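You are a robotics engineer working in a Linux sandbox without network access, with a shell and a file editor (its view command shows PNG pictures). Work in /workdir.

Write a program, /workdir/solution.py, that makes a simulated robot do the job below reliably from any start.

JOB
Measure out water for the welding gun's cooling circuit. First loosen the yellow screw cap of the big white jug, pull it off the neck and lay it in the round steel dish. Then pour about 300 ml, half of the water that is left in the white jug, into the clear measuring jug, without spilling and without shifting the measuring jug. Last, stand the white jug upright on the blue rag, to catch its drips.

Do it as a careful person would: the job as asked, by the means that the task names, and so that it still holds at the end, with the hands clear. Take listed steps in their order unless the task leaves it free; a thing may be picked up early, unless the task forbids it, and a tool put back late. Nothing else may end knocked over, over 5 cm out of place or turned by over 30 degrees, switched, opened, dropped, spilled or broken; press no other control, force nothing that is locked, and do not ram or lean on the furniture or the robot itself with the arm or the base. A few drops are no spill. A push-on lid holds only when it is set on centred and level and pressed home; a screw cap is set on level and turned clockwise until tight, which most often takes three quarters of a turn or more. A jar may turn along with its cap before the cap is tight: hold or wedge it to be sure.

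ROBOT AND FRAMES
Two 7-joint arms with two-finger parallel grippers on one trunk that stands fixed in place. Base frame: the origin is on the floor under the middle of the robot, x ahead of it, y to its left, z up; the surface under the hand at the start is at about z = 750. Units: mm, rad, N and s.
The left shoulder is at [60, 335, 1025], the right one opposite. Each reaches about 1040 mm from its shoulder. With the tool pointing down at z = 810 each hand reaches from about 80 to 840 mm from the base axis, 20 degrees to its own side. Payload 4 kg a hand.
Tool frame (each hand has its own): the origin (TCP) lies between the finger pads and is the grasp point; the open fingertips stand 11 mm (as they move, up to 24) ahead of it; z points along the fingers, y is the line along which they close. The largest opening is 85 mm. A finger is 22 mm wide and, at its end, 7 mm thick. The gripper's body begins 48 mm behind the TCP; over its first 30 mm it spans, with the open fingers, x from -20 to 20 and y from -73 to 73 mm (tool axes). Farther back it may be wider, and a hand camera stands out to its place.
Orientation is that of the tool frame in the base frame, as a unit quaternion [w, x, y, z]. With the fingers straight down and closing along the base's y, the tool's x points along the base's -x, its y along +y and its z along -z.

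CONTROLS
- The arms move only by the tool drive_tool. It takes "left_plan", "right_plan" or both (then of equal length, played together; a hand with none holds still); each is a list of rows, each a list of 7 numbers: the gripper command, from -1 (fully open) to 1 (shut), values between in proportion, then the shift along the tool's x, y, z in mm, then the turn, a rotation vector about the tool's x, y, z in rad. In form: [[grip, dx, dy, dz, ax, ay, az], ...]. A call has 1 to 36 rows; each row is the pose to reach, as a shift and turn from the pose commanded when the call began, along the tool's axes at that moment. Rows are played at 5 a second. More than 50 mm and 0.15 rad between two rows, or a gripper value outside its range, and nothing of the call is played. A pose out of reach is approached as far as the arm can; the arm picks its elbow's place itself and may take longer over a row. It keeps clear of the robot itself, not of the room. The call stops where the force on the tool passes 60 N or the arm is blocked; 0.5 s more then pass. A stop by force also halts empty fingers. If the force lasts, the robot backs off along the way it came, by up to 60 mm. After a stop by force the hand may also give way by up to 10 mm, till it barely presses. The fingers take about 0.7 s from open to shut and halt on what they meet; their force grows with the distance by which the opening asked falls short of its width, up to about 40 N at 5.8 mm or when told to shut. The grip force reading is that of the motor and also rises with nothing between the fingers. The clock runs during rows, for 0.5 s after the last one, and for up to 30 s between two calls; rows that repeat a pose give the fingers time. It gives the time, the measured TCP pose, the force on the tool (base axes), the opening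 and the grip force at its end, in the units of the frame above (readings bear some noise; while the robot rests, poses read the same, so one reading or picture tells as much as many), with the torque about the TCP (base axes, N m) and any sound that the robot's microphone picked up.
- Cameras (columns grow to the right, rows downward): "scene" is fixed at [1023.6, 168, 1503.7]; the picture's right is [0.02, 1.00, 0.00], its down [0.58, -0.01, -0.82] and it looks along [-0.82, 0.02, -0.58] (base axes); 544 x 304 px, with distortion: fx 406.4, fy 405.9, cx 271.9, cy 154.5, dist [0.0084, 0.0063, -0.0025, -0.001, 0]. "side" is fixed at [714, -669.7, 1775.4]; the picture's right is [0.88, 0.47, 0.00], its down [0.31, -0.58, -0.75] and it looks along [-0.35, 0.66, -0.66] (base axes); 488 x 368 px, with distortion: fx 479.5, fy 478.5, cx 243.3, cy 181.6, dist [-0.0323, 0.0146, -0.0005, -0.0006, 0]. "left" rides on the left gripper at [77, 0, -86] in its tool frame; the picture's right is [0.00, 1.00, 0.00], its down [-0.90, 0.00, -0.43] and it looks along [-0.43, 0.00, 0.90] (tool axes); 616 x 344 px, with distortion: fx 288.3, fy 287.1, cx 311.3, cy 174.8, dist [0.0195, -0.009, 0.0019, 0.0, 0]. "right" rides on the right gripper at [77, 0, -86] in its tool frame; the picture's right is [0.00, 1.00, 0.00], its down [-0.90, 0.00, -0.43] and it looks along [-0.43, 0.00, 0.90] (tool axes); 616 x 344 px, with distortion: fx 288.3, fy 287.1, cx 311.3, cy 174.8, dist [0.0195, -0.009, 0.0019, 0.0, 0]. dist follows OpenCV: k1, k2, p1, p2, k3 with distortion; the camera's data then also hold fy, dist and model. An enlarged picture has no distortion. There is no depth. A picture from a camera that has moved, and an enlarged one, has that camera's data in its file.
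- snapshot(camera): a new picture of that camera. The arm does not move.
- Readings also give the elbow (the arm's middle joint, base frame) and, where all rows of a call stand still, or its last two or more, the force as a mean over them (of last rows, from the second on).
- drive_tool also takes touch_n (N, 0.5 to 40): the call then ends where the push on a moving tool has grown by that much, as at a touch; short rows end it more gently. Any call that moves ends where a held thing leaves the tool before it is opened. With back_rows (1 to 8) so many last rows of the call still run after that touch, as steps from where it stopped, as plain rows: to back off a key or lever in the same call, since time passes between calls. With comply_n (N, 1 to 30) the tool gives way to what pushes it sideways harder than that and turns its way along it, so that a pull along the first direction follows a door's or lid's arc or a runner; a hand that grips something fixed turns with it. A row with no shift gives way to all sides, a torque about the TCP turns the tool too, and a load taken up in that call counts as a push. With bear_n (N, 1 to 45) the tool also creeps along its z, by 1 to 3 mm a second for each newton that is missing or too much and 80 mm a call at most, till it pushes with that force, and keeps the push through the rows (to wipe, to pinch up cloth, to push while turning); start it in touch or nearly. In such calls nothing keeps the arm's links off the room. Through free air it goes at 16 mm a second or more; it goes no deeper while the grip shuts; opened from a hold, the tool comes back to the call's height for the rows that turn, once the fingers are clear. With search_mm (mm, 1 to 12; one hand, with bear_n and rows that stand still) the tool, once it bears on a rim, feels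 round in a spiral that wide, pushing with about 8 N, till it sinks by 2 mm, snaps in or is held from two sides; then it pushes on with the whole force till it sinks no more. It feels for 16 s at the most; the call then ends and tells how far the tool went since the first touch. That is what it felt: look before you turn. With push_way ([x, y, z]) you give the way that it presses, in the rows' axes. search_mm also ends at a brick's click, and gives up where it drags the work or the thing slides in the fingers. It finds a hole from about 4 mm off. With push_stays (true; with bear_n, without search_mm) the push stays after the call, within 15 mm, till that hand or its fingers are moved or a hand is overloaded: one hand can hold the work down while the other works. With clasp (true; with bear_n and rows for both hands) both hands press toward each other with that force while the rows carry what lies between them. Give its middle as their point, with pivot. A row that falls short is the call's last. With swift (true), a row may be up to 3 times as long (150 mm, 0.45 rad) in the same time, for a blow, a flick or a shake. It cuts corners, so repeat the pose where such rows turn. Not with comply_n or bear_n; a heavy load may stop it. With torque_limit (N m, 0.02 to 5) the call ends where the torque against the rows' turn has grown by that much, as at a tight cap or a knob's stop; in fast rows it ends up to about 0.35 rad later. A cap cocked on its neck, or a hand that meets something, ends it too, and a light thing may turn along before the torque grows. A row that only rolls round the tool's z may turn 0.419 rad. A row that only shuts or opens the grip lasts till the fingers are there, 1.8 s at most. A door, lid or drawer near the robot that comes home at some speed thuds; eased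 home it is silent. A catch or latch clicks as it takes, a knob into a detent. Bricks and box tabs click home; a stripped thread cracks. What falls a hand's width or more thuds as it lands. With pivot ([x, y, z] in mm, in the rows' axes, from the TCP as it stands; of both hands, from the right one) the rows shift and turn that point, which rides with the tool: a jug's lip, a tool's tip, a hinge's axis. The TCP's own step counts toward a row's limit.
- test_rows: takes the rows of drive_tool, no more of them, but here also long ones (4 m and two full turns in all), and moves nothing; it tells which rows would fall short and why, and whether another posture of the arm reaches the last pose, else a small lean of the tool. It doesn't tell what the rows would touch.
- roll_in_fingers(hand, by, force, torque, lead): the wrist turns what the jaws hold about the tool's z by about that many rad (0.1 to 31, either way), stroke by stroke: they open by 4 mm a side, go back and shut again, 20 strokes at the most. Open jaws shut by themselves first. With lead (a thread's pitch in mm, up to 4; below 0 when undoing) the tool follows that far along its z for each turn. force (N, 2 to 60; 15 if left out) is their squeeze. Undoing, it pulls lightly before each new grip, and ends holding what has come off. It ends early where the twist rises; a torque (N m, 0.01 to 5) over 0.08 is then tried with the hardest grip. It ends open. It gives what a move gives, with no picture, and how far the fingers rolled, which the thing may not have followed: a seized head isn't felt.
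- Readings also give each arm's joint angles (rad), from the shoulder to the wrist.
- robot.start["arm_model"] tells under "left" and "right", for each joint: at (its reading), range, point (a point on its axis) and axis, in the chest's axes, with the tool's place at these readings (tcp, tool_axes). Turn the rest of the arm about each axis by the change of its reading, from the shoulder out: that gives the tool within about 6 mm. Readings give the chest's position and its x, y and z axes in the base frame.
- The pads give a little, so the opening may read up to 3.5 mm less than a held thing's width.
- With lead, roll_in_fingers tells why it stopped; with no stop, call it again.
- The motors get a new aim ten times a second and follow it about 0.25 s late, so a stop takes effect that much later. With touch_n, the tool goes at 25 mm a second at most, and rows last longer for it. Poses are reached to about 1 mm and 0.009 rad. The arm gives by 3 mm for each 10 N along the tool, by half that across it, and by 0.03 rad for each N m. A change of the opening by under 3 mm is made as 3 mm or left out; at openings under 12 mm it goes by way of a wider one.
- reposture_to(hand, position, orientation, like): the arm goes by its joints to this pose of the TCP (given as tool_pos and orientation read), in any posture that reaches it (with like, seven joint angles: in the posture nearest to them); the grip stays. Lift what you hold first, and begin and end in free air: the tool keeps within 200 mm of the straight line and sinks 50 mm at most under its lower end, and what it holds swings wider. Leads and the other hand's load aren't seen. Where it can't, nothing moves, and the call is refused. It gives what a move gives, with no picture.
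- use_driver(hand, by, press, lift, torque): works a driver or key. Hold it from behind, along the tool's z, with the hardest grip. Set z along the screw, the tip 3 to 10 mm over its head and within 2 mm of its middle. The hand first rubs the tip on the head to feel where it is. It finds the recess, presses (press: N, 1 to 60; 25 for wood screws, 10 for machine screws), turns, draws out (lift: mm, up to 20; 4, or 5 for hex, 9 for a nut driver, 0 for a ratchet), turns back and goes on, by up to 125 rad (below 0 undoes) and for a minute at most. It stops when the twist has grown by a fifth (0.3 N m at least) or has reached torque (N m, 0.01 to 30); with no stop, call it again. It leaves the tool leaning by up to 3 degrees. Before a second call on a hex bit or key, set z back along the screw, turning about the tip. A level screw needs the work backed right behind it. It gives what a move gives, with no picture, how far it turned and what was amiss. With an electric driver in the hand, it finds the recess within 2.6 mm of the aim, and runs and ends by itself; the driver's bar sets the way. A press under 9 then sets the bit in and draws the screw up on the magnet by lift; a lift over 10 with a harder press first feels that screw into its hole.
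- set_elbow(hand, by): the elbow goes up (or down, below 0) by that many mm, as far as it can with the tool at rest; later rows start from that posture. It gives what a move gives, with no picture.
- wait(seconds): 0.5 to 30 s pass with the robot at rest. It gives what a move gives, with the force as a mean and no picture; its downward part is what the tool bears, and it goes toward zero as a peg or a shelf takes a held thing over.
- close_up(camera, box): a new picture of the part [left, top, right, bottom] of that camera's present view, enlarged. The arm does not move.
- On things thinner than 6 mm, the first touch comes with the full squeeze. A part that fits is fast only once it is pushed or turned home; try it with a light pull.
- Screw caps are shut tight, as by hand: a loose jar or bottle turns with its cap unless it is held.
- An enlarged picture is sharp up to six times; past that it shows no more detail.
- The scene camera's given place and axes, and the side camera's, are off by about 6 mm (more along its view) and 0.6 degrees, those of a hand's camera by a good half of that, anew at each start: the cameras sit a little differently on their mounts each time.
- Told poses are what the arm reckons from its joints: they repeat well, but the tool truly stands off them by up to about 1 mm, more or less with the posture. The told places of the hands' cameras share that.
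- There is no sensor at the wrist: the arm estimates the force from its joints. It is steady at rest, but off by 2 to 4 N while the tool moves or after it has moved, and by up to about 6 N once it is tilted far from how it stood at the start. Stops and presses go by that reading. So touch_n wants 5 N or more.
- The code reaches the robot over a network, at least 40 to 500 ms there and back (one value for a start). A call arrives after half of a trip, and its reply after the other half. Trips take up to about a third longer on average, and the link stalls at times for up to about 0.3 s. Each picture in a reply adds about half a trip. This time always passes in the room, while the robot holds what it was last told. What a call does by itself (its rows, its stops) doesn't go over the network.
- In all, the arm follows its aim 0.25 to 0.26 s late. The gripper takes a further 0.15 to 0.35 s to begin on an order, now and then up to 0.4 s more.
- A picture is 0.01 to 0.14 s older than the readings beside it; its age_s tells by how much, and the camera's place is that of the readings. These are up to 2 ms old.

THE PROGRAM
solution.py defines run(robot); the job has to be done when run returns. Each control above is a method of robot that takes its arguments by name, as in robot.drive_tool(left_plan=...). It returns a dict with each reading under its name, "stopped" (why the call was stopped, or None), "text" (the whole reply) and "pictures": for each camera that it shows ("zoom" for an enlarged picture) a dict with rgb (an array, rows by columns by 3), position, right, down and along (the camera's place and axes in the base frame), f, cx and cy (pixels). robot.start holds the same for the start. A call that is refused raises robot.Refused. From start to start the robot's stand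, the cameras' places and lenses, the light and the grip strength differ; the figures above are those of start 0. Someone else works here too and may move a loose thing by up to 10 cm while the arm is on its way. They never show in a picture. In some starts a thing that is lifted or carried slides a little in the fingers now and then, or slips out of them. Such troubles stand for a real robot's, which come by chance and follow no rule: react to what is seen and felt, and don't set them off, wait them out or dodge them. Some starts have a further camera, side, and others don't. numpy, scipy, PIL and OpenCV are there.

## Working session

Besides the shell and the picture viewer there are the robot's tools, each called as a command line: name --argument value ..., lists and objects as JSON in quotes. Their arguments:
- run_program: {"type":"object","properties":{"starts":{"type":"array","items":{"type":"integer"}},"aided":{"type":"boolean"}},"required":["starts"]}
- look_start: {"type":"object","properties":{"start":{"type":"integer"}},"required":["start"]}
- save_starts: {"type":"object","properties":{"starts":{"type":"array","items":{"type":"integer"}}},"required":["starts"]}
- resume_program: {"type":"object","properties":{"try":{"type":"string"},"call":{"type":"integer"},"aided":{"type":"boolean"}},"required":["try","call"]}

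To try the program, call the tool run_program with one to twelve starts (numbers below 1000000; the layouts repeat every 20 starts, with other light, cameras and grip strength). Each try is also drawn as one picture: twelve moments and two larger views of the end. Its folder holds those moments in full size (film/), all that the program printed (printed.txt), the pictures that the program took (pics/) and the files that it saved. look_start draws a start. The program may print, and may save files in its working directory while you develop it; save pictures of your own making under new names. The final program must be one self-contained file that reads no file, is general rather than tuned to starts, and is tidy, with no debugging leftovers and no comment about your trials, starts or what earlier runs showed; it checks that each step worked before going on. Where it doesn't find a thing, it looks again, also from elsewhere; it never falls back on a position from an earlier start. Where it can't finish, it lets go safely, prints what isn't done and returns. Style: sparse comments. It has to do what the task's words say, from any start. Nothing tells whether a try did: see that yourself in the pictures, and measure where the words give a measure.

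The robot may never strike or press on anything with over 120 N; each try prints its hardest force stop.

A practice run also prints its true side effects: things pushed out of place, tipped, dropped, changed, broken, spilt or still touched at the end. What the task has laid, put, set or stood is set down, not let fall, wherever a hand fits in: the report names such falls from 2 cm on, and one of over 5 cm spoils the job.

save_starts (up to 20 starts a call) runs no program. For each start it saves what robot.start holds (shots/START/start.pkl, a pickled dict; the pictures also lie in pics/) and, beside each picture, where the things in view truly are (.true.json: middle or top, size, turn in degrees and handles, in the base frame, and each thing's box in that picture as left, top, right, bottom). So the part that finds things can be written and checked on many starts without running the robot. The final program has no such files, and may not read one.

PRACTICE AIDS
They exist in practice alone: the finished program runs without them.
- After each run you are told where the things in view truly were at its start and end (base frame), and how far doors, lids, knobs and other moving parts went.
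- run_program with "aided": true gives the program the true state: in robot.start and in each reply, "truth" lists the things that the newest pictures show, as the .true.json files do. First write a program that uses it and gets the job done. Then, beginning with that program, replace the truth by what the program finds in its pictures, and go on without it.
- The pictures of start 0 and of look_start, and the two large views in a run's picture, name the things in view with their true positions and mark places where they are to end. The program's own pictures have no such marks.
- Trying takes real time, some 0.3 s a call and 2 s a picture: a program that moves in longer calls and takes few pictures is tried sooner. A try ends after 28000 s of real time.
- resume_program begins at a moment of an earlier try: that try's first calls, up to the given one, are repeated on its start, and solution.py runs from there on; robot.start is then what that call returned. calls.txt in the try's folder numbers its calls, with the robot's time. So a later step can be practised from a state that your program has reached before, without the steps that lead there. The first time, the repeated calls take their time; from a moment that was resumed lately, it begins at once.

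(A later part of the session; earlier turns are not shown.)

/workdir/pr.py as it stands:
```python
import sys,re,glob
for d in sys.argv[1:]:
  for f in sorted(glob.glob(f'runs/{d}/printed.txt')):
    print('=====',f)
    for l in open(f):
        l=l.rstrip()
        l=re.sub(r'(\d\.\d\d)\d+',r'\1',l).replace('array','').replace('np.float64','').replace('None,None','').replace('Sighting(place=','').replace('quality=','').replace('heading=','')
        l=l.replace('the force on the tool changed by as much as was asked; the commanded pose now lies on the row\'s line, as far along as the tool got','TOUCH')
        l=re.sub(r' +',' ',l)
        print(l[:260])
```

run_program --starts '[4,5,6,7,8,9]' --aided true

```text
start 4: the program ran to its end; ended at 198 s after 74 calls; force stops 0; side effects: none; picture: runs/015_start4/film.png
truly, at the start (base frame, mm): deionised water jug middle [450.0, 100.0, 884.0], turned -90.0 degrees; measuring jug middle [445.0, 380.0, 822.0], turned 0.0 degrees; shop rag middle [413.0, -142.0, 753.0], its own corners [[316.0, -48.0, 753.0], [317.0, -233.0, 753.0], [503.0, -233.0, 755.0], [503.0, -48.0, 753.0]], 100% lying open; lid middle [450.0, 100.0, 1010.0], turned -90.0 degrees; marker pen middle [568.0, -140.0, 759.0], turned -95.0 degrees; worn electrode cap middle [630.0, -35.0, 761.0], turned -90.0 degrees; reinforcing bracket middle [610.0, 42.0, 775.0], turned -83.0 degrees; worn electrode cap middle [630.0, -125.0, 761.0], turned -90.0 degrees; worn electrode cap middle [650.0, -80.0, 761.0], turned -90.0 degrees
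truly, at the end (base frame, mm): deionised water jug middle [413.0, -135.0, 888.0], turned 1.0 degrees; measuring jug middle [445.0, 380.0, 822.0], turned 0.0 degrees; shop rag middle [411.0, -142.0, 753.0], its own corners [[314.0, -48.0, 753.0], [315.0, -233.0, 753.0], [501.0, -233.0, 755.0], [500.0, -48.0, 753.0]], 100% lying open; marker pen middle [568.0, -140.0, 759.0], turned -95.0 degrees; worn electrode cap middle [630.0, -125.0, 761.0], turned -90.0 degrees; worn electrode cap middle [650.0, -80.0, 761.0], turned -90.0 degrees; worn electrode cap middle [630.0, -35.0, 761.0], turned -90.0 degrees; clamp switch middle [441.0, -530.0, 839.0], turned to 0.0 degrees (shut 0.0, open 60.0); blue reset button middle [355.0, -530.0, 834.0], slid to -0.0 (shut 0.0, open 4.0); reinforcing bracket middle [610.0, 42.0, 775.0], turned -83.0 degrees; weld switch middle [441.0, -605.0, 839.0], turned to 0.0 degrees (shut 0.0, open 60.0); zero count button middle [355.0, -605.0, 834.0], slid to -0.0 (shut 0.0, open 4.0); reinforcing bracket middle [606.0, 114.0, 775.0], turned -88.0 degrees
truly, parts that move: clamp switch turns from 0 (shut) to 60 (open) degrees: 0 at the start, 0 to 0 on the way, 0 at the end; blue reset button slides from 0 (shut) to 4 (open) mm: -0 at the start, -0 to -0 on the way, -0 at the end; yellow toggle lever turns from 0 (shut) to 60 (open) degrees: -0.1 at the start, -0.1 to -0.1 on the way, -0.1 at the end; green cooling water valve turns from 0 (shut) to 90 (open) degrees: 0 at the start, 0 to 0 on the way, 0 at the end; blue air valve turns from 0 (shut) to 90 (open) degrees: 0 at the start, 0 to 0 on the way, 0 at the end; weld switch turns from 0 (shut) to 60 (open) degrees: 0 at the start, 0 to 0 on the way, 0 at the end; zero count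 button slides from 0 (shut) to 4 (open) mm: -0 at the start, -0 to -0 on the way, -0 at the end
[-2.1, -0.4, -8.7]
        T 156.8 deion[547, 332, 1008]-176.0,96 (mouth [435. 376. 996.] in hand [ -2.   6. 255.] rot [-2.  0.  0.])
156.8 mouth [-2.7  0.   6.7] 0.9217522144317627 | w 85.2 23.9 35.4 FR [-2.0, -1.3, -8.1]
156.8 dry 97.06744369293232 [1.477, 0.77, 0.752, 1.489, -2.567, 0.232, 0.738] | w 85.2 23.9 35.4 FR [-2.0, -1.3, -8.1]
        T 158.0 deion[549, 332, 1006]-127.0,91 (mouth [ 437.  378. 1004.] in hand [ -1.   4. 254.] rot [-2.  0.  0.])
        T 160.2 deion[548, 332, 1001]-36.0,69 (mouth [ 441.  369. 1045.] in hand [ -2.  11. 254.] rot [-4. -0.  2.])
        T 162.8 deion[529, 164, 1033]-36.0,69 (mouth [ 422.  201. 1077.] in hand [ -2.  10. 255.] rot [-4. -0.  2.])
        T 167.4 deion[424, -140, 1084]-13.0,2 (mouth [ 424. -144. 1205.] in hand [ -1.  -0. 253.] rot [ 1.  1. -1.])
167.4 upright | w 85.2 23.9 35.7 FR [-0.5, -1.3, -7.0]
        T 172.8 deion[423, -142, 1083]-11.0,1 (mouth [ 422. -144. 1204.] in hand [  2.   1. 252.] rot [2. 2. 1.])
172.8 spot rag Sighting(place=array([ 411.7, -135. ,  753. ]), quality=0.9714515805244446, heading=0) | w 85.2 23.9 35.2 FR [-1.5, -1.5, -9.5]
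        T 175.3 deion[414, -135, 1050]0.0,1 (mouth [ 412. -136. 1171.] in hand [  2.   0. 252.] rot [3. 2. 3.])
        T 177.3 deion[412, -134, 947]0.0,1 (mouth [ 411. -136. 1068.] in hand [  1.   3. 252.] rot [2. 2. 4.])
        T 178.2 deion[412, -134, 947]0.0,2 (mouth [ 410. -138. 1068.] in hand [  2.   5. 251.] rot [1. 3. 4.])
178.2 spot rag Sighting(place=array([ 410. , -133.3,  753. ]), quality=0.5024991631507874, heading=0) | w 85.2 23.9 36.2 FR [0.3, -2.4, -8.6]
      stop drive_tool 182.2 stopped in row 16 (right hand): the force on the tool changed by as much as was asked; the commanded pose now lies on the row's line, as far along as the tool got
        T 182.2 deion[411, -133, 889]1.0,1 (mouth [ 410. -135. 1010.] in hand [  2.   3. 251.] rot [2. 2. 4.])
182.2 touch stopped in row 16 (right hand): the force on the tool changed by as much as was asked; the commanded pose now lies on the row's line, as far along as the tool got [ 479.1 -129.9  916.5] | w 85.2 23.9 36.1 FR [0.0, -2.2, -4.6]
183.8 spot rag Sighting(place=array([ 406.7, -133.3,  753. ]), quality=0.2520346939563751, heading=0) | w 85.2 23.9 35.6 FR [-0.3, -2.2, -5.3]
        T 185.5 deion[413, -135, 888]1.0,0
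197.9 spot open jug Sighting(place=array([ 415.3, -134. ,  750. ]), quality=np.float64(0.9950543017506136), heading=np.float64(181.5)) | w 85.2 42.5 0.1 FR [-0.3, -1.7, -0.3]

start 5: the program ran to its end; ended at 168 s after 66 calls; force stops 0; side effects: water jug tipped; water jug is still touched; picture: runs/015_start5/film.png
truly, at the start (base frame, mm): deionised water jug middle [400.0, 100.0, 884.0], turned -90.0 degrees; measuring jug middle [395.0, 380.0, 822.0], turned 0.0 degrees; shop rag middle [363.0, -142.0, 753.0], its own corners [[266.0, -48.0, 753.0], [267.0, -233.0, 753.0], [453.0, -233.0, 755.0], [453.0, -48.0, 753.0]], 100% lying open; lid middle [400.0, 100.0, 1010.0], turned -90.0 degrees; marker pen middle [518.0, -140.0, 759.0], turned -95.0 degrees; reinforcing bracket middle [560.0, 42.0, 775.0], turned -83.0 degrees; worn electrode cap middle [580.0, -35.0, 761.0], turned -90.0 degrees; reinforcing bracket middle [556.0, 114.0, 775.0], turned -88.0 degrees; worn electrode cap middle [580.0, -125.0, 761.0], turned -90.0 degrees; worn electrode cap middle [600.0, -80.0, 761.0], turned -90.0 degrees
truly, at the end (base frame, mm): deionised water jug middle [590.0, 313.0, 987.0], turned 0.0 degrees; measuring jug middle [395.0, 380.0, 822.0], turned 0.0 degrees; shop rag middle [363.0, -142.0, 753.0], its own corners [[266.0, -48.0, 753.0], [267.0, -233.0, 753.0], [453.0, -233.0, 755.0], [453.0, -48.0, 753.0]], 100% lying open; lid middle [372.0, 579.0, 775.0], turned -101.0 degrees; parts dish middle [370.0, 580.0, 771.0], turned -90.0 degrees; reinforcing bracket middle [556.0, 258.0, 775.0], turned -86.0 degrees; wire brush middle [525.0, 470.0, 770.0], turned -86.0 degrees; reinforcing bracket middle [560.0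, 186.0, 775.0], turned -96.0 degrees; blue air valve middle [415.0, 805.0, 832.0], turned to 0.0 degrees (shut 0.0, open 90.0); blue bracket tray middle [560.0, 150.0, 759.0], turned -90.0 degrees; reinforcing bracket middle [556.0, 114.0, 775.0], turned -88.0 degrees; reinforcing bracket middle [560.0, 42.0, 775.0], turned -83.0 degrees
truly, parts that move: green cooling water valve turns from 0 (shut) to 90 (open) degrees: 0 at the start, 0 to 0 on the way, 0 at the end; blue air valve turns from 0 (shut) to 90 (open) degrees: 0 at the start, 0 to 0 on the way, 0 at the end
-0.1 -0.1  2.6] [0.634, 0.696, -0.436, 1.41, -1.984, 0.047, 0.443] | w 85.3 24.4 27.4 FR [0.1, 0.2, -6.5]
        T 143.4 deion[529, 335, 1013]29.0,79 (mouth [ 412.  355. 1036.] in hand [ -8.  15. 234.] rot [-7. -5.  9.])
143.4 spot measuring jug Sighting(place=array([379., 379., 750.]), quality=0.45304195777060985, heading=0.0) | w 85.3 24.4 27.7 FR [-0.6, -0.4, -7.0]
143.4 mouth [ 9.3  0.  -2.9] 0.7123994827270508 | w 85.3 24.4 27.7 FR [-0.6, -0.4, -7.0]
143.4 new hold [-69.   -3.  156.6] 5.639962676351646 | w 85.3 24.4 27.7 FR [-0.6, -0.4, -7.0]
        T 145.3 deion[524, 334, 994]26.0,78 (mouth [ 409.  362. 1019.] in hand [ -7.   7. 234.] rot [-3. -5.  8.])
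        T 145.3 deion[523, 335, 994]26.0,77 (mouth [ 405.  344. 1021.] in hand [-10.  25. 233.] rot [-12.  -6.  11.])
145.3 spot measuring jug Sighting(place=array([379., 379., 750.]), quality=0.4681053633638428, heading=0.0) | w 85.3 24.4 28.1 FR [-1.2, 0.3, -4.0]
145.3 mouth [24.7  0.  42.4] 0.7668069663800691 | w 85.3 24.4 28.1 FR [-1.2, 0.3, -4.0]
145.3 new hold [-69.   -3.  100.6] 9.55242851676456 | w 85.3 24.4 28.1 FR [-1.2, 0.3, -4.0]
        T 153.6 deion[557, 324, 968]-4.0,49 (mouth [ 469.  348. 1047.] in hand [ -6.   1. 235.] rot [-0. -5.  6.])
155.4 over cup [ 0.9 -0.1  0. ] [0.232, 1.065, -1.182, 1.258, -2.042, -0.272, 0.827] | w 85.3 24.4 27.4 FR [-1.6, -0.9, -5.4]
        T 159.7 deion[563, 321, 1001]5.0,64 (mouth [ 454.  331. 1054.] in hand [ -9.  21. 233.] rot [-10.  -5.  11.])
159.7 spot measuring jug Sighting(place=array([379.7, 379. , 750. ]), quality=0.45950151056672417, heading=0.0) | w 85.3 24.4 28.1 FR [-1.6, -1.2, -6.2]
159.7 mouth [37.3  0.  26. ] 0.820971551694368 | w 85.3 24.4 28.1 FR [-1.6, -1.2, -6.2]
159.7 new hold [-69.   -3.   57.3] 11.277538976419256 | w 85.3 24.4 28.1 FR [-1.6, -1.2, -6.2]
        T 163.1 deion[590, 313, 987]0.0,57 (mouth [ 491.  337. 1053.] in hand [ -6.   5. 235.] rot [-2. -5.  7.])
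163.1 spot measuring jug Sighting(place=array([379.3, 379. , 750. ]), quality=0.45546198011602734, heading=0.0) | w 85.3 24.4 27.2 FR [-0.3, 1.4, -6.1]
163.1 mouth [24.4  0.  40.9] 0.9278236031532288 | w 85.3 24.4 27.2 FR [-0.3, 1.4, -6.1]
163.1 new hold [-69.   -3.    8.2] 5.766007669839403 | w 85.3 24.4 27.2 FR [-0.3, 1.4, -6.1]
      stop drive_tool 164.6 refused: row 1 steps farther than a row can; nothing moved
164.6 SETBACK _pour the white jug could not be carried: refused: row 1 steps farther than a row can; nothing moved | w 85.3 24.4 28.2 FR [-0.1, 1.6, -5.9]

start 6: the program ran to its end; ended at 214 s after 74 calls; force stops 0; side effects: none; picture: runs/015_start6/film.png
truly, at the start (base frame, mm): deionised water jug middle [450.0, 150.0, 884.0], turned -90.0 degrees; measuring jug middle [445.0, 430.0, 822.0], turned 0.0 degrees; shop rag middle [413.0, -92.0, 753.0], its own corners [[316.0, 2.0, 753.0], [317.0, -183.0, 753.0], [503.0, -183.0, 755.0], [503.0, 2.0, 753.0]], 100% lying open; lid middle [450.0, 150.0, 1010.0], turned -90.0 degrees; marker pen middle [568.0, -90.0, 759.0], turned -95.0 degrees
truly, at the end (base frame, mm): deionised water jug middle [420.0, -95.0, 888.0], turned 0.0 degrees; measuring jug middle [445.0, 430.0, 822.0], turned 0.0 degrees; shop rag middle [409.0, -92.0, 753.0], its own corners [[315.0, 4.0, 753.0], [312.0, -181.0, 753.0], [498.0, -185.0, 755.0], [501.0, 1.0, 753.0]], 100% lying open; marker pen middle [568.0, -90.0, 759.0], turned -95.0 degrees; worn electrode cap middle [630.0, -75.0, 761.0], turned -90.0 degrees; worn electrode cap middle [650.0, -30.0, 761.0], turned -90.0 degrees; worn electrode cap middle [630.0, 15.0, 761.0], turned -90.0 degrees; clamp switch middle [441.0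, -480.0, 839.0], turned to 0.0 degrees (shut 0.0, open 60.0); blue reset button middle [355.0, -480.0, 834.0], slid to -0.0 (shut 0.0, open 4.0); reinforcing bracket middle [610.0, 92.0, 775.0], turned -83.0 degrees; zero count button middle [355.0, -555.0, 834.0], slid to -0.0 (shut 0.0, open 4.0); reinforcing bracket middle [606.0, 164.0, 775.0], turned -88.0 degrees
truly, parts that move: clamp switch turns from 0 (shut) to 60 (open) degrees: 0 at the start, 0 to 0 on the way, 0 at the end; blue reset button slides from 0 (shut) to 4 (open) mm: -0 at the start, -0 to -0 on the way, -0 at the end; weld switch turns from 0 (shut) to 60 (open) degrees: 0 at the start, 0 to 0 on the way, 0 at the end; zero count button slides from 0 (shut) to 4 (open) mm: -0 at the start, -0 to -0 on the way, -0 at the end; green cooling water valve turns from 0 (shut) to 90 (open) degrees: 0 at the start, 0 to 0 on the way, 0 at the end; blue air valve turns from 0 (shut) to 90 (open) degrees: 0 at the start, 0 to 0 on the way, 0 at the end
 Sighting(place=array([428.7, 435.3, 750. ]), quality=0.49135666070278294, heading=0.0) | w 85.2 23.7 30.8 FR [0.4, 2.0, -6.2]
166.6 mouth [3.8 0.  0.7] 0.9514378905296326 | w 85.2 23.7 30.8 FR [0.4, 2.0, -6.2]
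        T 169.9 deion[530, 348, 1010]134.0,98 (mouth [438. 425. 993.] in hand [  1.   3. 252.] rot [4. 2. 4.])
169.9 mouth [2.9 0.  0.2] 0.8973381519317627 | w 85.2 23.7 31.1 FR [1.8, -0.8, -7.6]
169.9 dry 97.10162190410539 [1.607, 0.897, 0.852, 1.283, -2.539, -0.119, 0.469] | w 85.2 23.7 31.1 FR [1.8, -0.8, -7.6]
        T 171.8 deion[533, 344, 1008]120.0,93 (mouth [ 439.  420. 1002.] in hand [ -0.   7. 252.] rot [2. 2. 5.])
        T 174.0 deion[534, 345, 1004]-36.0,71 (mouth [ 451.  424. 1044.] in hand [  0.  -3. 252.] rot [7. 2. 2.])
        T 176.9 deion[512, 177, 1032]-36.0,71 (mouth [ 429.  256. 1072.] in hand [  0.  -3. 252.] rot [7. 2. 2.])
        T 181.7 deion[416, -96, 1081]-10.0,3 (mouth [ 411. -100. 1202.] in hand [  1.   9. 251.] rot [1. 3. 5.])
181.7 upright | w 85.2 24.1 30.9 FR [-2.5, 0.8, -10.5]
186.9 spot rag Sighting(place=array([413.3, -86.7, 753. ]), quality=0.9254998564720154, heading=0) | w 85.2 24.1 31.4 FR [-1.6, -0.6, -10.1]
        T 189.2 deion[416, -91, 1052]1.0,3 (mouth [ 414.  -97. 1173.] in hand [  1.  11. 252.] rot [0. 3. 6.])
        T 191.5 deion[417, -91, 944]1.0,3 (mouth [ 413.  -96. 1065.] in hand [  2.  10. 251.] rot [0. 3. 6.])
192.6 spot rag Sighting(place=array([413.3, -86.7, 753. ]), quality=0.5481049418449402, heading=0) | w 85.2 24.1 30.5 FR [-2.8, -1.7, -10.2]
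      stop drive_tool 197.2 stopped in row 16 (right hand): the force on the tool changed by as much as was asked; the commanded pose now lies on the row's line, as far along as the tool got
        T 197.2 deion[416, -90, 890]1.0,3 (mouth [ 414.  -96. 1011.] in hand [  1.  11. 251.] rot [0. 3. 6.]) shop [409, -92, 753]None,None
197.2 touch stopped in row 16 (right hand): the force on the tool changed by as much as was asked; the commanded pose now lies on the row's line, as far along as the tool got [482.9 -83.4 917.7] | w 85.2 24.1 31.1 FR [-4.9, 0.1, -9.4]
198.2 spot rag Sighting(place=array([410. , -86.7, 753. ]), quality=0.33016249537467957, heading=0) | w 85.2 24.1 30.7 FR [-4.7, -0.1, -9.6]
        T 200.6 deion[417, -96, 888]1.0,1
        T 204.1 deion[420, -95, 888]0.0,0
213.3 spot open jug Sighting(place=array([420.7, -95. , 750. ]), quality=np.float64(0.983467602316712), heading=np.float64(180.0)) | w 85.2 42.4 0.1 FR [-3.2, 0.7, 0.3]

start 7: the program ran to its end; ended at 199 s after 74 calls; force stops 0; side effects: none; picture: runs/015_start7/film.png
truly, at the start (base frame, mm): deionised water jug middle [450.0, 100.0, 884.0], turned -90.0 degrees; measuring jug middle [445.0, 380.0, 822.0], turned 0.0 degrees; shop rag middle [413.0, -142.0, 753.0], its own corners [[316.0, -48.0, 753.0], [317.0, -233.0, 753.0], [503.0, -233.0, 755.0], [503.0, -48.0, 753.0]], 100% lying open; lid middle [450.0, 100.0, 1010.0], turned -90.0 degrees; marker pen middle [568.0, -140.0, 759.0], turned -95.0 degrees; reinforcing bracket middle [610.0, 42.0, 775.0], turned -83.0 degrees; worn electrode cap middle [630.0, -35.0, 761.0], turned -90.0 degrees
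truly, at the end (base frame, mm): deionised water jug middle [417.0, -152.0, 888.0], turned 3.0 degrees; measuring jug middle [445.0, 380.0, 822.0], turned 0.0 degrees; shop rag middle [409.0, -142.0, 753.0], its own corners [[315.0, -46.0, 753.0], [312.0, -231.0, 753.0], [498.0, -235.0, 755.0], [501.0, -50.0, 753.0]], 100% lying open; marker pen middle [568.0, -140.0, 759.0], turned -95.0 degrees; worn electrode cap middle [630.0, -125.0, 761.0], turned -90.0 degrees; worn electrode cap middle [650.0, -80.0, 761.0], turned -90.0 degrees; worn electrode cap middle [630.0, -35.0, 761.0], turned -90.0 degrees; clamp switch middle [441.0, -530.0, 839.0], turned to 0.0 degrees (shut 0.0, open 60.0); blue reset button middle [355.0, -530.0, 834.0], slid to -0.0 (shut 0.0, open 4.0); reinforcing bracket middle [610.0, 42.0, 775.0], turned -83.0 degrees; weld switch middle [441.0, -605.0, 839.0], turned to 0.0 degrees (shut 0.0, open 60.0); zero count button middle [355.0, -605.0, 834.0], slid to -0.0 (shut 0.0, open 4.0); reinforcing bracket middle [606.0, 114.0, 775.0], turned -88.0 degrees
truly, parts that move: clamp switch turns from 0 (shut) to 60 (open) degrees: 0 at the start, 0 to 0 on the way, 0 at the end; blue reset button slides from 0 (shut) to 4 (open) mm: -0 at the start, -0 to -0 on the way, -0 at the end; yellow toggle lever turns from 0 (shut) to 60 (open) degrees: -0.1 at the start, -0.1 to -0.1 on the way, -0.1 at the end; green cooling water valve turns from 0 (shut) to 90 (open) degrees: 0 at the start, 0 to 0 on the way, 0 at the end; blue air valve turns from 0 (shut) to 90 (open) degrees: 0 at the start, 0 to 0 on the way, 0 at the end; zero count button slides from 0 (shut) to 4 (open) mm: -0 at the start, -0 to -0 on the way, -0 at the end; weld switch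 turns from 0 (shut) to 60 (open) degrees: 0 at the start, 0 to 0 on the way, 0 at the end
7, 750. ]), quality=0.5296753759347491, heading=0.0) | w 85.1 23.7 44.3 FR [2.4, -1.8, -5.1]
154.3 mouth [ 0.7  0.  10. ] 0.9846828579902649 | w 85.1 23.7 44.3 FR [2.4, -1.8, -5.1]
        T 157.9 deion[551, 328, 1008]-176.0,96 (mouth [442. 380. 995.] in hand [ -2.  -2. 254.] rot [ 2.  0. -2.])
157.9 mouth [ 0.4  0.  10. ] 0.9736957550048828 | w 85.1 23.7 44.8 FR [1.9, -3.3, -3.0]
157.9 dry 97.07979839770289 [1.449, 0.763, 0.728, 1.491, -2.56, 0.25, 0.754] | w 85.1 23.7 44.8 FR [1.9, -3.3, -3.0]
        T 159.3 deion[555, 326, 1007]-137.0,91 (mouth [ 450.  386. 1005.] in hand [ -3. -12. 253.] rot [ 7.  0. -4.])
        T 161.6 deion[552, 324, 1004]-28.0,68 (mouth [ 446.  361. 1050.] in hand [ -4.  12. 255.] rot [-4. -1.  2.])
        T 164.3 deion[526, 156, 1031]-28.0,68 (mouth [ 420.  193. 1077.] in hand [ -4.  12. 256.] rot [-4. -1.  3.])
        T 168.6 deion[414, -135, 1084]-11.0,5 (mouth [ 414. -146. 1205.] in hand [ -3.   7. 255.] rot [-2. -0.  1.])
168.6 upright | w 85.1 24.0 45.4 FR [0.5, -1.3, -4.4]
174.2 spot rag Sighting(place=array([ 411.7, -140. ,  753. ]), quality=0.937415361404419, heading=0) | w 85.1 24.0 44.5 FR [2.1, -0.3, -4.1]
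        T 176.1 deion[413, -137, 1054]-1.0,5 (mouth [ 415. -147. 1175.] in hand [ -3.   8. 254.] rot [-2.  0.  2.])
        T 178.2 deion[414, -147, 944]4.0,3 (mouth [ 412. -153. 1065.] in hand [  0.  14. 249.] rot [0. 3. 9.])
179.3 spot rag Sighting(place=array([ 413.3, -140. ,  753. ]), quality=0.5873626470565796, heading=0) | w 85.1 24.0 44.7 FR [0.8, -0.7, -4.2]
      stop drive_tool 183.4 stopped in row 15 (right hand): the force on the tool changed by as much as was asked; the commanded pose now lies on the row's line, as far along as the tool got
        T 183.4 deion[415, -146, 889]4.0,3 (mouth [ 414. -152. 1010.] in hand [  1.  13. 249.] rot [0. 3. 9.]) shop [410, -142, 753]None,None
183.4 touch stopped in row 15 (right hand): the force on the tool changed by as much as was asked; the commanded pose now lies on the row's line, as far along as the tool got [ 481.8 -136.9  918.9] | w 85.1 24.0 44.2 FR [0.5, -1.8, -0.3]
184.3 spot rag Sighting(place=array([ 410., -140.,  753.]), quality=0.34937602281570435, heading=0) | w 85.1 24.0 44.4 FR [0.3, -1.2, 0.0]
        T 186.2 deion[414, -153, 888]3.0,1
        T 189.3 deion[417, -152, 888]3.0,0
198.2 spot open jug Sighting(place=array([ 417., -153.,  750.]), quality=np.float64(0.9678659014837752), heading=np.float64(183.0)) | w 85.1 41.9 0.0 FR [2.0, -0.1, 5.3]

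start 8: the program ran to its end; ended at 188 s after 74 calls; force stops 0; side effects: none; picture: runs/015_start8/film.png
truly, at the start (base frame, mm): deionised water jug middle [400.0, 100.0, 884.0], turned -90.0 degrees; measuring jug middle [395.0, 380.0, 822.0], turned 0.0 degrees; shop rag middle [363.0, -142.0, 753.0], its own corners [[266.0, -48.0, 753.0], [267.0, -233.0, 753.0], [453.0, -233.0, 755.0], [453.0, -48.0, 753.0]], 100% lying open; lid middle [400.0, 100.0, 1010.0], turned -90.0 degrees; marker pen middle [518.0, -140.0, 759.0], turned -95.0 degrees; reinforcing bracket middle [560.0, 42.0, 775.0], turned -83.0 degrees; worn electrode cap middle [580.0, -35.0, 761.0], turned -90.0 degrees; worn electrode cap middle [580.0, -125.0, 761.0], turned -90.0 degrees; worn electrode cap middle [600.0, -80.0, 761.0], turned -90.0 degrees; reinforcing bracket middle [556.0, 114.0, 775.0], turned -88.0 degrees
truly, at the end (base frame, mm): deionised water jug middle [366.0, -146.0, 888.0], turned 2.0 degrees; measuring jug middle [395.0, 380.0, 822.0], turned 0.0 degrees; shop rag middle [360.0, -142.0, 753.0], its own corners [[266.0, -45.0, 753.0], [262.0, -231.0, 753.0], [448.0, -236.0, 755.0], [453.0, -51.0, 753.0]], 100% lying open; marker pen middle [518.0, -140.0, 759.0], turned -95.0 degrees; worn electrode cap middle [580.0, -125.0, 761.0], turned -90.0 degrees; worn electrode cap middle [600.0, -80.0, 761.0], turned -90.0 degrees; worn electrode cap middle [580.0, -35.0, 761.0], turned -90.0 degrees; clamp switch middle [391.0, -530.0, 839.0], turned to 0.0 degrees (shut 0.0, open 60.0); blue reset button middle [305.0, -530.0, 834.0], slid to -0.0 (shut 0.0, open 4.0); reinforcing bracket middle [560.0, 42.0, 775.0], turned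 -83.0 degrees; weld switch middle [391.0, -605.0, 839.0], turned to 0.0 degrees (shut 0.0, open 60.0); zero count button middle [305.0, -605.0, 834.0], slid to -0.0 (shut 0.0, open 4.0); reinforcing bracket middle [556.0, 114.0, 775.0], turned -88.0 degrees
truly, parts that move: clamp switch turns from 0 (shut) to 60 (open) degrees: 0 at the start, 0 to 0 on the way, 0 at the end; blue reset button slides from 0 (shut) to 4 (open) mm: -0 at the start, -0 to -0 on the way, -0 at the end; yellow toggle lever turns from 0 (shut) to 60 (open) degrees: -0.1 at the start, -0.1 to -0.1 on the way, -0.1 at the end; green cooling water valve turns from 0 (shut) to 90 (open) degrees: 0 at the start, 0 to 0 on the way, 0 at the end; blue air valve turns from 0 (shut) to 90 (open) degrees: 0 at the start, 0 to 0 on the way, 0 at the end; weld switch turns from 0 (shut) to 60 (open) degrees: 0 at the start, 0 to 0 on the way, 0 at the end; zero count button slides from 0 (shut) to 4 (open) mm: -0 at the start, -0 to -0 on the way, -0 at the end; program dial turns from 0 (shut) to 90 (open) degrees: 0 at the start, 0 to 0 on the way, 0 at the end
.5 mouth [ 1.3  0.  -1.8] 0.9478169679641724 | w 85.3 24.1 30.4 FR [0.7, 1.1, -7.1]
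        T 149.7 deion[503, 338, 1009]151.0,97 (mouth [387. 370. 994.] in hand [ -0.  11. 253.] rot [-2.  1.  6.])
149.7 mouth [ 2.   0.  -3.3] 0.8696513175964355 | w 85.3 24.1 30.3 FR [0.5, 2.6, -9.1]
149.7 dry 97.09006268198922 [1.461, 0.703, 0.653, 1.566, -2.616, 0.305, 0.901] | w 85.3 24.1 30.3 FR [0.5, 2.6, -9.1]
        T 150.8 deion[507, 336, 1005]124.0,92 (mouth [ 393.  377. 1001.] in hand [  1.   1. 253.] rot [3. 1. 4.])
        T 152.9 deion[508, 337, 1003]-17.0,70 (mouth [ 400.  372. 1044.] in hand [ -1.   6. 253.] rot [1. 1. 5.])
        T 155.5 deion[482, 170, 1032]-17.0,70 (mouth [ 376.  212. 1074.] in hand [  1.  -3. 253.] rot [5. 1. 3.])
        T 159.7 deion[367, -142, 1082]-9.0,2 (mouth [ 363. -144. 1203.] in hand [  3.   3. 252.] rot [2. 2. 5.])
159.7 upright | w 85.3 24.1 29.9 FR [1.8, 2.7, -5.1]
        T 160.8 deion[367, -141, 1083]-9.0,1 (mouth [ 365. -141. 1204.] in hand [  2.   1. 252.] rot [3. 2. 3.])
164.9 spot rag Sighting(place=array([ 361.7, -136.7,  753. ]), quality=0.9572124481201172, heading=0) | w 85.3 24.1 30.1 FR [1.5, 1.2, -5.5]
        T 166.4 deion[363, -137, 1051]1.0,2 (mouth [ 360. -140. 1172.] in hand [  2.   6. 251.] rot [1. 3. 6.])
        T 168.6 deion[363, -139, 945]3.0,3 (mouth [ 361. -145. 1066.] in hand [  2.   9. 251.] rot [0. 3. 8.])
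170.1 spot rag Sighting(place=array([ 361.7, -136.7,  753. ]), quality=0.535761833190918, heading=0) | w 85.3 24.1 30.5 FR [0.9, 1.9, -7.9]
      stop drive_tool 173.9 stopped in row 15 (right hand): the force on the tool changed by as much as was asked; the commanded pose now lies on the row's line, as far along as the tool got
        T 173.9 deion[364, -139, 890]3.0,3 (mouth [ 362. -145. 1011.] in hand [  2.  11. 251.] rot [-0.  3.  8.])
173.9 touch stopped in row 15 (right hand): the force on the tool changed by as much as was asked; the commanded pose now lies on the row's line, as far along as the tool got [ 431.5 -133.3  917.8] | w 85.3 24.1 29.5 FR [1.7, 2.6, -4.7]
174.6 spot rag Sighting(place=array([ 358.3, -136.7,  753. ]), quality=0.3369861841201782, heading=0) | w 85.3 24.1 29.8 FR [3.7, 3.4, -3.9]
        T 176.3 deion[364, -146, 888]1.0,1 shop [360, -142, 753]None,None
        T 180.0 deion[366, -146, 888]2.0,0
187.4 spot open jug Sighting(place=array([ 366.7, -145.3,  750. ]), quality=np.float64(0.9854550706210039), heading=np.float64(181.5)) | w 85.3 42.5 0.0 FR [0.4, 2.7, 2.0]

start 9: the program ran to its end; ended at 205 s after 81 calls; force stops 0; side effects: none; picture: runs/015_start9/film.png
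truly, at the start (base frame, mm): deionised water jug middle [450.0, 150.0, 884.0], turned -90.0 degrees; measuring jug middle [445.0, 430.0, 822.0], turned 0.0 degrees; shop rag middle [413.0, -92.0, 753.0], its own corners [[316.0, 2.0, 753.0], [317.0, -183.0, 753.0], [503.0, -183.0, 755.0], [503.0, 2.0, 753.0]], 100% lying open; lid middle [450.0, 150.0, 1010.0], turned -90.0 degrees; marker pen middle [568.0, -90.0, 759.0], turned -95.0 degrees; reinforcing bracket middle [610.0, 92.0, 775.0], turned -83.0 degrees; worn electrode cap middle [630.0, 15.0, 761.0], turned -90.0 degrees; wire brush middle [575.0, 520.0, 770.0], turned -86.0 degrees; worn electrode cap middle [630.0, -75.0, 761.0], turned -90.0 degrees; worn electrode cap middle [650.0, -30.0, 761.0], turned -90.0 degrees; reinforcing bracket middle [606.0, 308.0, 775.0], turned -86.0 degrees; reinforcing bracket middle [606.0, 164.0, 775.0], turned -88.0 degrees
truly, at the end (base frame, mm): deionised water jug middle [402.0, -58.0, 888.0], turned 10.0 degrees; measuring jug middle [445.0, 430.0, 822.0], turned 0.0 degrees; shop rag middle [412.0, -90.0, 753.0], its own corners [[317.0, 6.0, 753.0], [315.0, -180.0, 753.0], [501.0, -183.0, 755.0], [504.0, 2.0, 753.0]], 100% lying open; marker pen middle [568.0, -90.0, 759.0], turned -95.0 degrees; worn electrode cap middle [630.0, -75.0, 761.0], turned -90.0 degrees; worn electrode cap middle [650.0, -30.0, 761.0], turned -90.0 degrees; clamp switch middle [441.0, -480.0, 839.0], turned to 0.0 degrees (shut 0.0, open 60.0); blue reset button middle [355.0, -480.0, 834.0], slid to -0.0 (shut 0.0, open 4.0); reinforcing bracket middle [610.0, 92.0, 775.0], turned -83.0 degrees; weld switch middle [441.0, -555.0, 839.0], turned to 0.0 degrees (shut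 0.0, open 60.0); zero count button middle [355.0, -555.0, 834.0], slid to -0.0 (shut 0.0, open 4.0); reinforcing bracket middle [606.0, 164.0, 775.0], turned -88.0 degrees
truly, parts that move: clamp switch turns from 0 (shut) to 60 (open) degrees: 0 at the start, 0 to 0 on the way, 0 at the end; blue reset button slides from 0 (shut) to 4 (open) mm: -0 at the start, -0 to -0 on the way, -0 at the end; weld switch turns from 0 (shut) to 60 (open) degrees: 0 at the start, 0 to 0 on the way, 0 at the end; zero count button slides from 0 (shut) to 4 (open) mm: -0 at the start, -0 to -0 on the way, -0 at the end; yellow toggle lever turns from 0 (shut) to 60 (open) degrees: -0.1 at the start, -0.1 to -0.1 on the way, -0.1 at the end; blue air valve turns from 0 (shut) to 90 (open) degrees: 0 at the start, 0 to 0 on the way, 0 at the end
[-3.9, -1.9, -12.6]
        T 166.8 deion[565, 326, 1009]60.0,89 (mouth [ 459.  384. 1011.] in hand [-10.  20. 254.] rot [-6. -4.  8.])
166.8 mouth [-10.4   0.    3.6] 0.8601486682891846 | w 84.7 23.9 31.7 FR [-4.9, -2.9, -13.3]
166.8 new hold [-69.   -3.  117.6] -4.277606586205696 | w 84.7 23.9 31.7 FR [-4.9, -2.9, -13.3]
166.8 dry 92.66260317359297 [1.499, 0.834, 0.787, 1.34, -2.55, -0.003, 0.555] | w 84.7 23.9 31.7 FR [-4.9, -2.9, -13.3]
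        T 168.6 deion[569, 325, 1008]57.0,89 (mouth [ 462.  382. 1010.] in hand [-10.  21. 254.] rot [-6. -4.  8.])
        T 170.8 deion[567, 324, 985]-14.0,67 (mouth [ 476.  389. 1032.] in hand [ -8.   5. 255.] rot [ 1. -4.  5.])
        T 173.4 deion[535, 159, 1029]-14.0,66 (mouth [ 440.  215. 1078.] in hand [ -9.  13. 253.] rot [-3. -5.  6.])
        T 178.7 deion[412, -88, 1073]0.0,17 (mouth [ 415. -123. 1189.] in hand [ -8.  34. 242.] rot [-14.  -3.  13.])
178.7 upright | w 84.7 24.3 31.9 FR [-1.5, 0.9, -12.5]
183.4 spot rag Sighting(place=array([411.7, -88.3, 753. ]), quality=0.9716571569442749, heading=0) | w 84.7 24.3 32.1 FR [-3.0, -1.7, -13.5]
        T 185.3 deion[408, -86, 1045]11.0,17 (mouth [ 420. -119. 1161.] in hand [ -9.  32. 242.] rot [-13.  -4.  13.])
        T 187.4 deion[408, -87, 940]11.0,16 (mouth [ 420. -118. 1056.] in hand [ -7.  32. 242.] rot [-13.  -3.  12.])
188.2 spot rag Sighting(place=array([411.7, -88.3, 753. ]), quality=0.44772300124168396, heading=0) | w 84.7 24.3 31.4 FR [-3.4, -0.6, -10.0]
      stop drive_tool 191.6 stopped in row 12 (right hand): the force on the tool changed by as much as was asked; the commanded pose now lies on the row's line, as far along as the tool got
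        T 191.6 deion[411, -89, 894]11.0,12 (mouth [ 419. -113. 1012.] in hand [ -6.  27. 240.] rot [-9. -1. 13.])
191.6 touch stopped in row 12 (right hand): the force on the tool changed by as much as was asked; the commanded pose now lies on the row's line, as far along as the tool got [481.5 -84.5 931.9] | w 84.7 24.3 32.0 FR [-4.2, -1.5, -6.0]
        T 192.4 deion[411, -89, 894]11.0,13 (mouth [ 419. -115. 1012.] in hand [ -6.  29. 239.] rot [-10.  -1.  13.])
192.4 spot rag Sighting(place=array([413.3, -86.7, 753. ]), quality=0.23760947585105896, heading=0) | w 84.7 24.3 31.8 FR [-3.7, -1.1, -6.6]
        T 194.6 deion[402, -58, 888]10.0,0
204.9 spot open jug Sighting(place=array([404., -58., 750.]), quality=np.float64(0.9827531879680106), heading=np.float64(189.0)) | w 84.7 42.4 0.0 FR [-2.0, -0.5, -4.0]
```

```bash
cd /workdir; python3 pr.py 015_start5 | cut -c1-230 | sed -n 1,75p
```

```text
===== runs/015_start5/printed.txt
 T 2.0 deion[400, 100, 884]-90.0,0 measu[395, 380, 822]0.0,0 shop [363, -142, 753] lid[400, 100, 1010]-90.0,0
22.5 spot capped jug ([401. , 98.2, 750. ]), (0.87), (93.0)) | w 85.3 85.3 0.0 FR [-3.7, -1.3, 4.2]
22.5 spot dish ([371.1, 571.1, 750. ]), 0.92, 0.0) | w 85.3 85.3 0.0 FR [-3.7, -1.3, 4.2]
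22.5 spot measuring jug ([380.7, 374. , 750. ]), 0.72, 0.0) | w 85.3 85.3 0.0 FR [-3.7, -1.3, 4.2]
22.5 spot rag ([ 365. , -141.7, 753. ]), 0.88, 0) | w 85.3 85.3 0.0 FR [-3.7, -1.3, 4.2]
34.1 calibrated [-0.5 1.4 0. ] jug [399.2 98.8 750. ] heading 90.0 | w 85.3 85.3 0.1 FR [-2.9, 0.4, 3.2]
 T 37.7 wire [525, 470, 770]-86.0,0
37.7 at cap None | w 85.3 85.3 0.0 FR [-3.0, 0.5, 3.1]
43.7 heading after turn 154.5 0.82 | w 47.7 85.3 0.1 FR [-2.9, 0.7, 3.2]
53.1 bar | w 47.7 23.9 27.4 FR [-1.9, -2.0, 3.9]
 stop roll_in_fingers 90.9 it has come off its thread and is still held
 T 90.9 lid[399, 99, 1019]39.0,1 (in hand [-0. 0. 6.])
90.9 roll it has come off its thread and is still held | w 47.7 23.9 27.6 FR [-3.7, 1.9, 3.9]
 T 93.4 lid[399, 99, 1074]39.0,1 (in hand [0. 1. 6.])
93.4 cap off | w 47.7 23.9 28.1 FR [-3.3, 1.6, 4.0]
 T 95.9 lid[400, 98, 1074]-95.0,2 (in hand [1. 1. 6.])
 T 97.7 lid[512, 273, 1045]-99.0,2 (in hand [1. 1. 6.]) parts[370, 580, 771]-90.0,0
 T 99.6 lid[510, 474, 1013]-98.0,1 (in hand [ 1. -0. 7.])
 T 101.1 lid[372, 571, 993]-98.0,1 (in hand [ 1. -1. 6.])
101.1 spot dish ([370.6, 577.8, 750. ]), 0.80, 0.0) | w 47.2 23.9 28.0 FR [-3.7, -0.4, 5.2]
 T 103.4 lid[372, 578, 832]-101.0,1 (in hand [1. 0. 3.])
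103.4 spot dish ([365., 580., 750.]), 0.40, 0.0) | w 46.8 23.9 28.0 FR [-4.1, 0.3, 3.2]
 stop drive_tool 106.8 stopped in row 13 (left hand): TOUCH
 T 106.8 lid[372, 579, 783]-101.0,1 (in hand [ 1. -0. 3.])
106.8 touch stopped in row 13 (left hand): TOUCH [371.2 578.8 785.6] | w 46.8 23.9 27.4 FR [-3.0, 0.5, 3.0]
 T 108.2 lid[372, 579, 775]-101.0,0
112.4 spot dish ([369.4, 578.3, 750. ]), 0.87, 0.0) | w 85.3 23.9 27.9 FR [-3.3, 1.4, 4.4]
115.7 spot measuring jug ([378., 378., 750.]), 0.78, 0.0) | w 85.3 23.9 27.7 FR [-2.9, 0.4, 4.3]
 T 122.5 deion[397, 91, 906]-25.0,5 (mouth [ 395. 101. 1027.] in hand [ 4. 1. 251.] rot [4. 3. 4.])
122.5 lifted 25 | w 85.3 23.9 27.6 FR [-4.9, -1.2, -6.0]
 T 125.8 deion[402, 95, 1046]-35.0,13 (mouth [ 380. 79. 1164.] in hand [ 6. 28. 219.] rot [-11. 6. 8.])
125.8 lifted | w 85.3 23.9 28.0 FR [-1.0, -1.6, -6.1]
 T 132.1 deion[475, 60, 1019]2.0,64 (mouth [ 369. 83. 1072.] in hand [ -6. 11. 234.] rot [-3. -4. 8.])
132.1 tilted | w 85.3 24.4 27.7 FR [-1.7, 0.3, -5.6]
132.1 spot measuring jug ([379.3, 379.7, 750. ]), 0.48, 0.0) | w 85.3 24.4 27.7 FR [-1.7, 0.3, -5.6]
 T 139.4 deion[524, 335, 993]3.0,63 (mouth [ 416. 344. 1047.] in hand [ -9. 24. 233.] rot [-11. -5. 12.])
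139.4 over cup [-0.1 -0.1 2.6] [0.63, 0.69, -0.43, 1.41, -1.98, 0.04, 0.44] | w 85.3 24.4 27.4 FR [0.1, 0.2, -6.5]
 T 143.4 deion[529, 335, 1013]29.0,79 (mouth [ 412. 355. 1036.] in hand [ -8. 15. 234.] rot [-7. -5. 9.])
143.4 spot measuring jug ([379., 379., 750.]), 0.45, 0.0) | w 85.3 24.4 27.7 FR [-0.6, -0.4, -7.0]
143.4 mouth [ 9.3 0. -2.9] 0.71 | w 85.3 24.4 27.7 FR [-0.6, -0.4, -7.0]
143.4 new hold [-69. -3. 156.6] 5.63 | w 85.3 24.4 27.7 FR [-0.6, -0.4, -7.0]
 T 145.3 deion[524, 334, 994]26.0,78 (mouth [ 409. 362. 1019.] in hand [ -7. 7. 234.] rot [-3. -5. 8.])
 T 145.3 deion[523, 335, 994]26.0,77 (mouth [ 405. 344. 1021.] in hand [-10. 25. 233.] rot [-12. -6. 11.])
145.3 spot measuring jug ([379., 379., 750.]), 0.46, 0.0) | w 85.3 24.4 28.1 FR [-1.2, 0.3, -4.0]
145.3 mouth [24.7 0. 42.4] 0.76 | w 85.3 24.4 28.1 FR [-1.2, 0.3, -4.0]
145.3 new hold [-69. -3. 100.6] 9.55 | w 85.3 24.4 28.1 FR [-1.2, 0.3, -4.0]
 T 153.6 deion[557, 324, 968]-4.0,49 (mouth [ 469. 348. 1047.] in hand [ -6. 1. 235.] rot [-0. -5. 6.])
155.4 over cup [ 0.9 -0.1 0. ] [0.23, 1.06, -1.18, 1.25, -2.04, -0.27, 0.82] | w 85.3 24.4 27.4 FR [-1.6, -0.9, -5.4]
 T 159.7 deion[563, 321, 1001]5.0,64 (mouth [ 454. 331. 1054.] in hand [ -9. 21. 233.] rot [-10. -5. 11.])
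159.7 spot measuring jug ([379.7, 379. , 750. ]), 0.45, 0.0) | w 85.3 24.4 28.1 FR [-1.6, -1.2, -6.2]
159.7 mouth [37.3 0. 26. ] 0.82 | w 85.3 24.4 28.1 FR [-1.6, -1.2, -6.2]
159.7 new hold [-69. -3. 57.3] 11.27 | w 85.3 24.4 28.1 FR [-1.6, -1.2, -6.2]
 T 163.1 deion[590, 313, 987]0.0,57 (mouth [ 491. 337. 1053.] in hand [ -6. 5. 235.] rot [-2. -5. 7.])
163.1 spot measuring jug ([379.3, 379. , 750. ]), 0.45, 0.0) | w 85.3 24.4 27.2 FR [-0.3, 1.4, -6.1]
163.1 mouth [24.4 0. 40.9] 0.92 | w 85.3 24.4 27.2 FR [-0.3, 1.4, -6.1]
163.1 new hold [-69. -3. 8.2] 5.76 | w 85.3 24.4 27.2 FR [-0.3, 1.4, -6.1]
 stop drive_tool 164.6 refused: row 1 steps farther than a row can; nothing moved
164.6 SETBACK _pour the white jug could not be carried: refused: row 1 steps farther than a row can; nothing moved | w 85.3 24.4 28.2 FR [-0.1, 1.6, -5.9]
```

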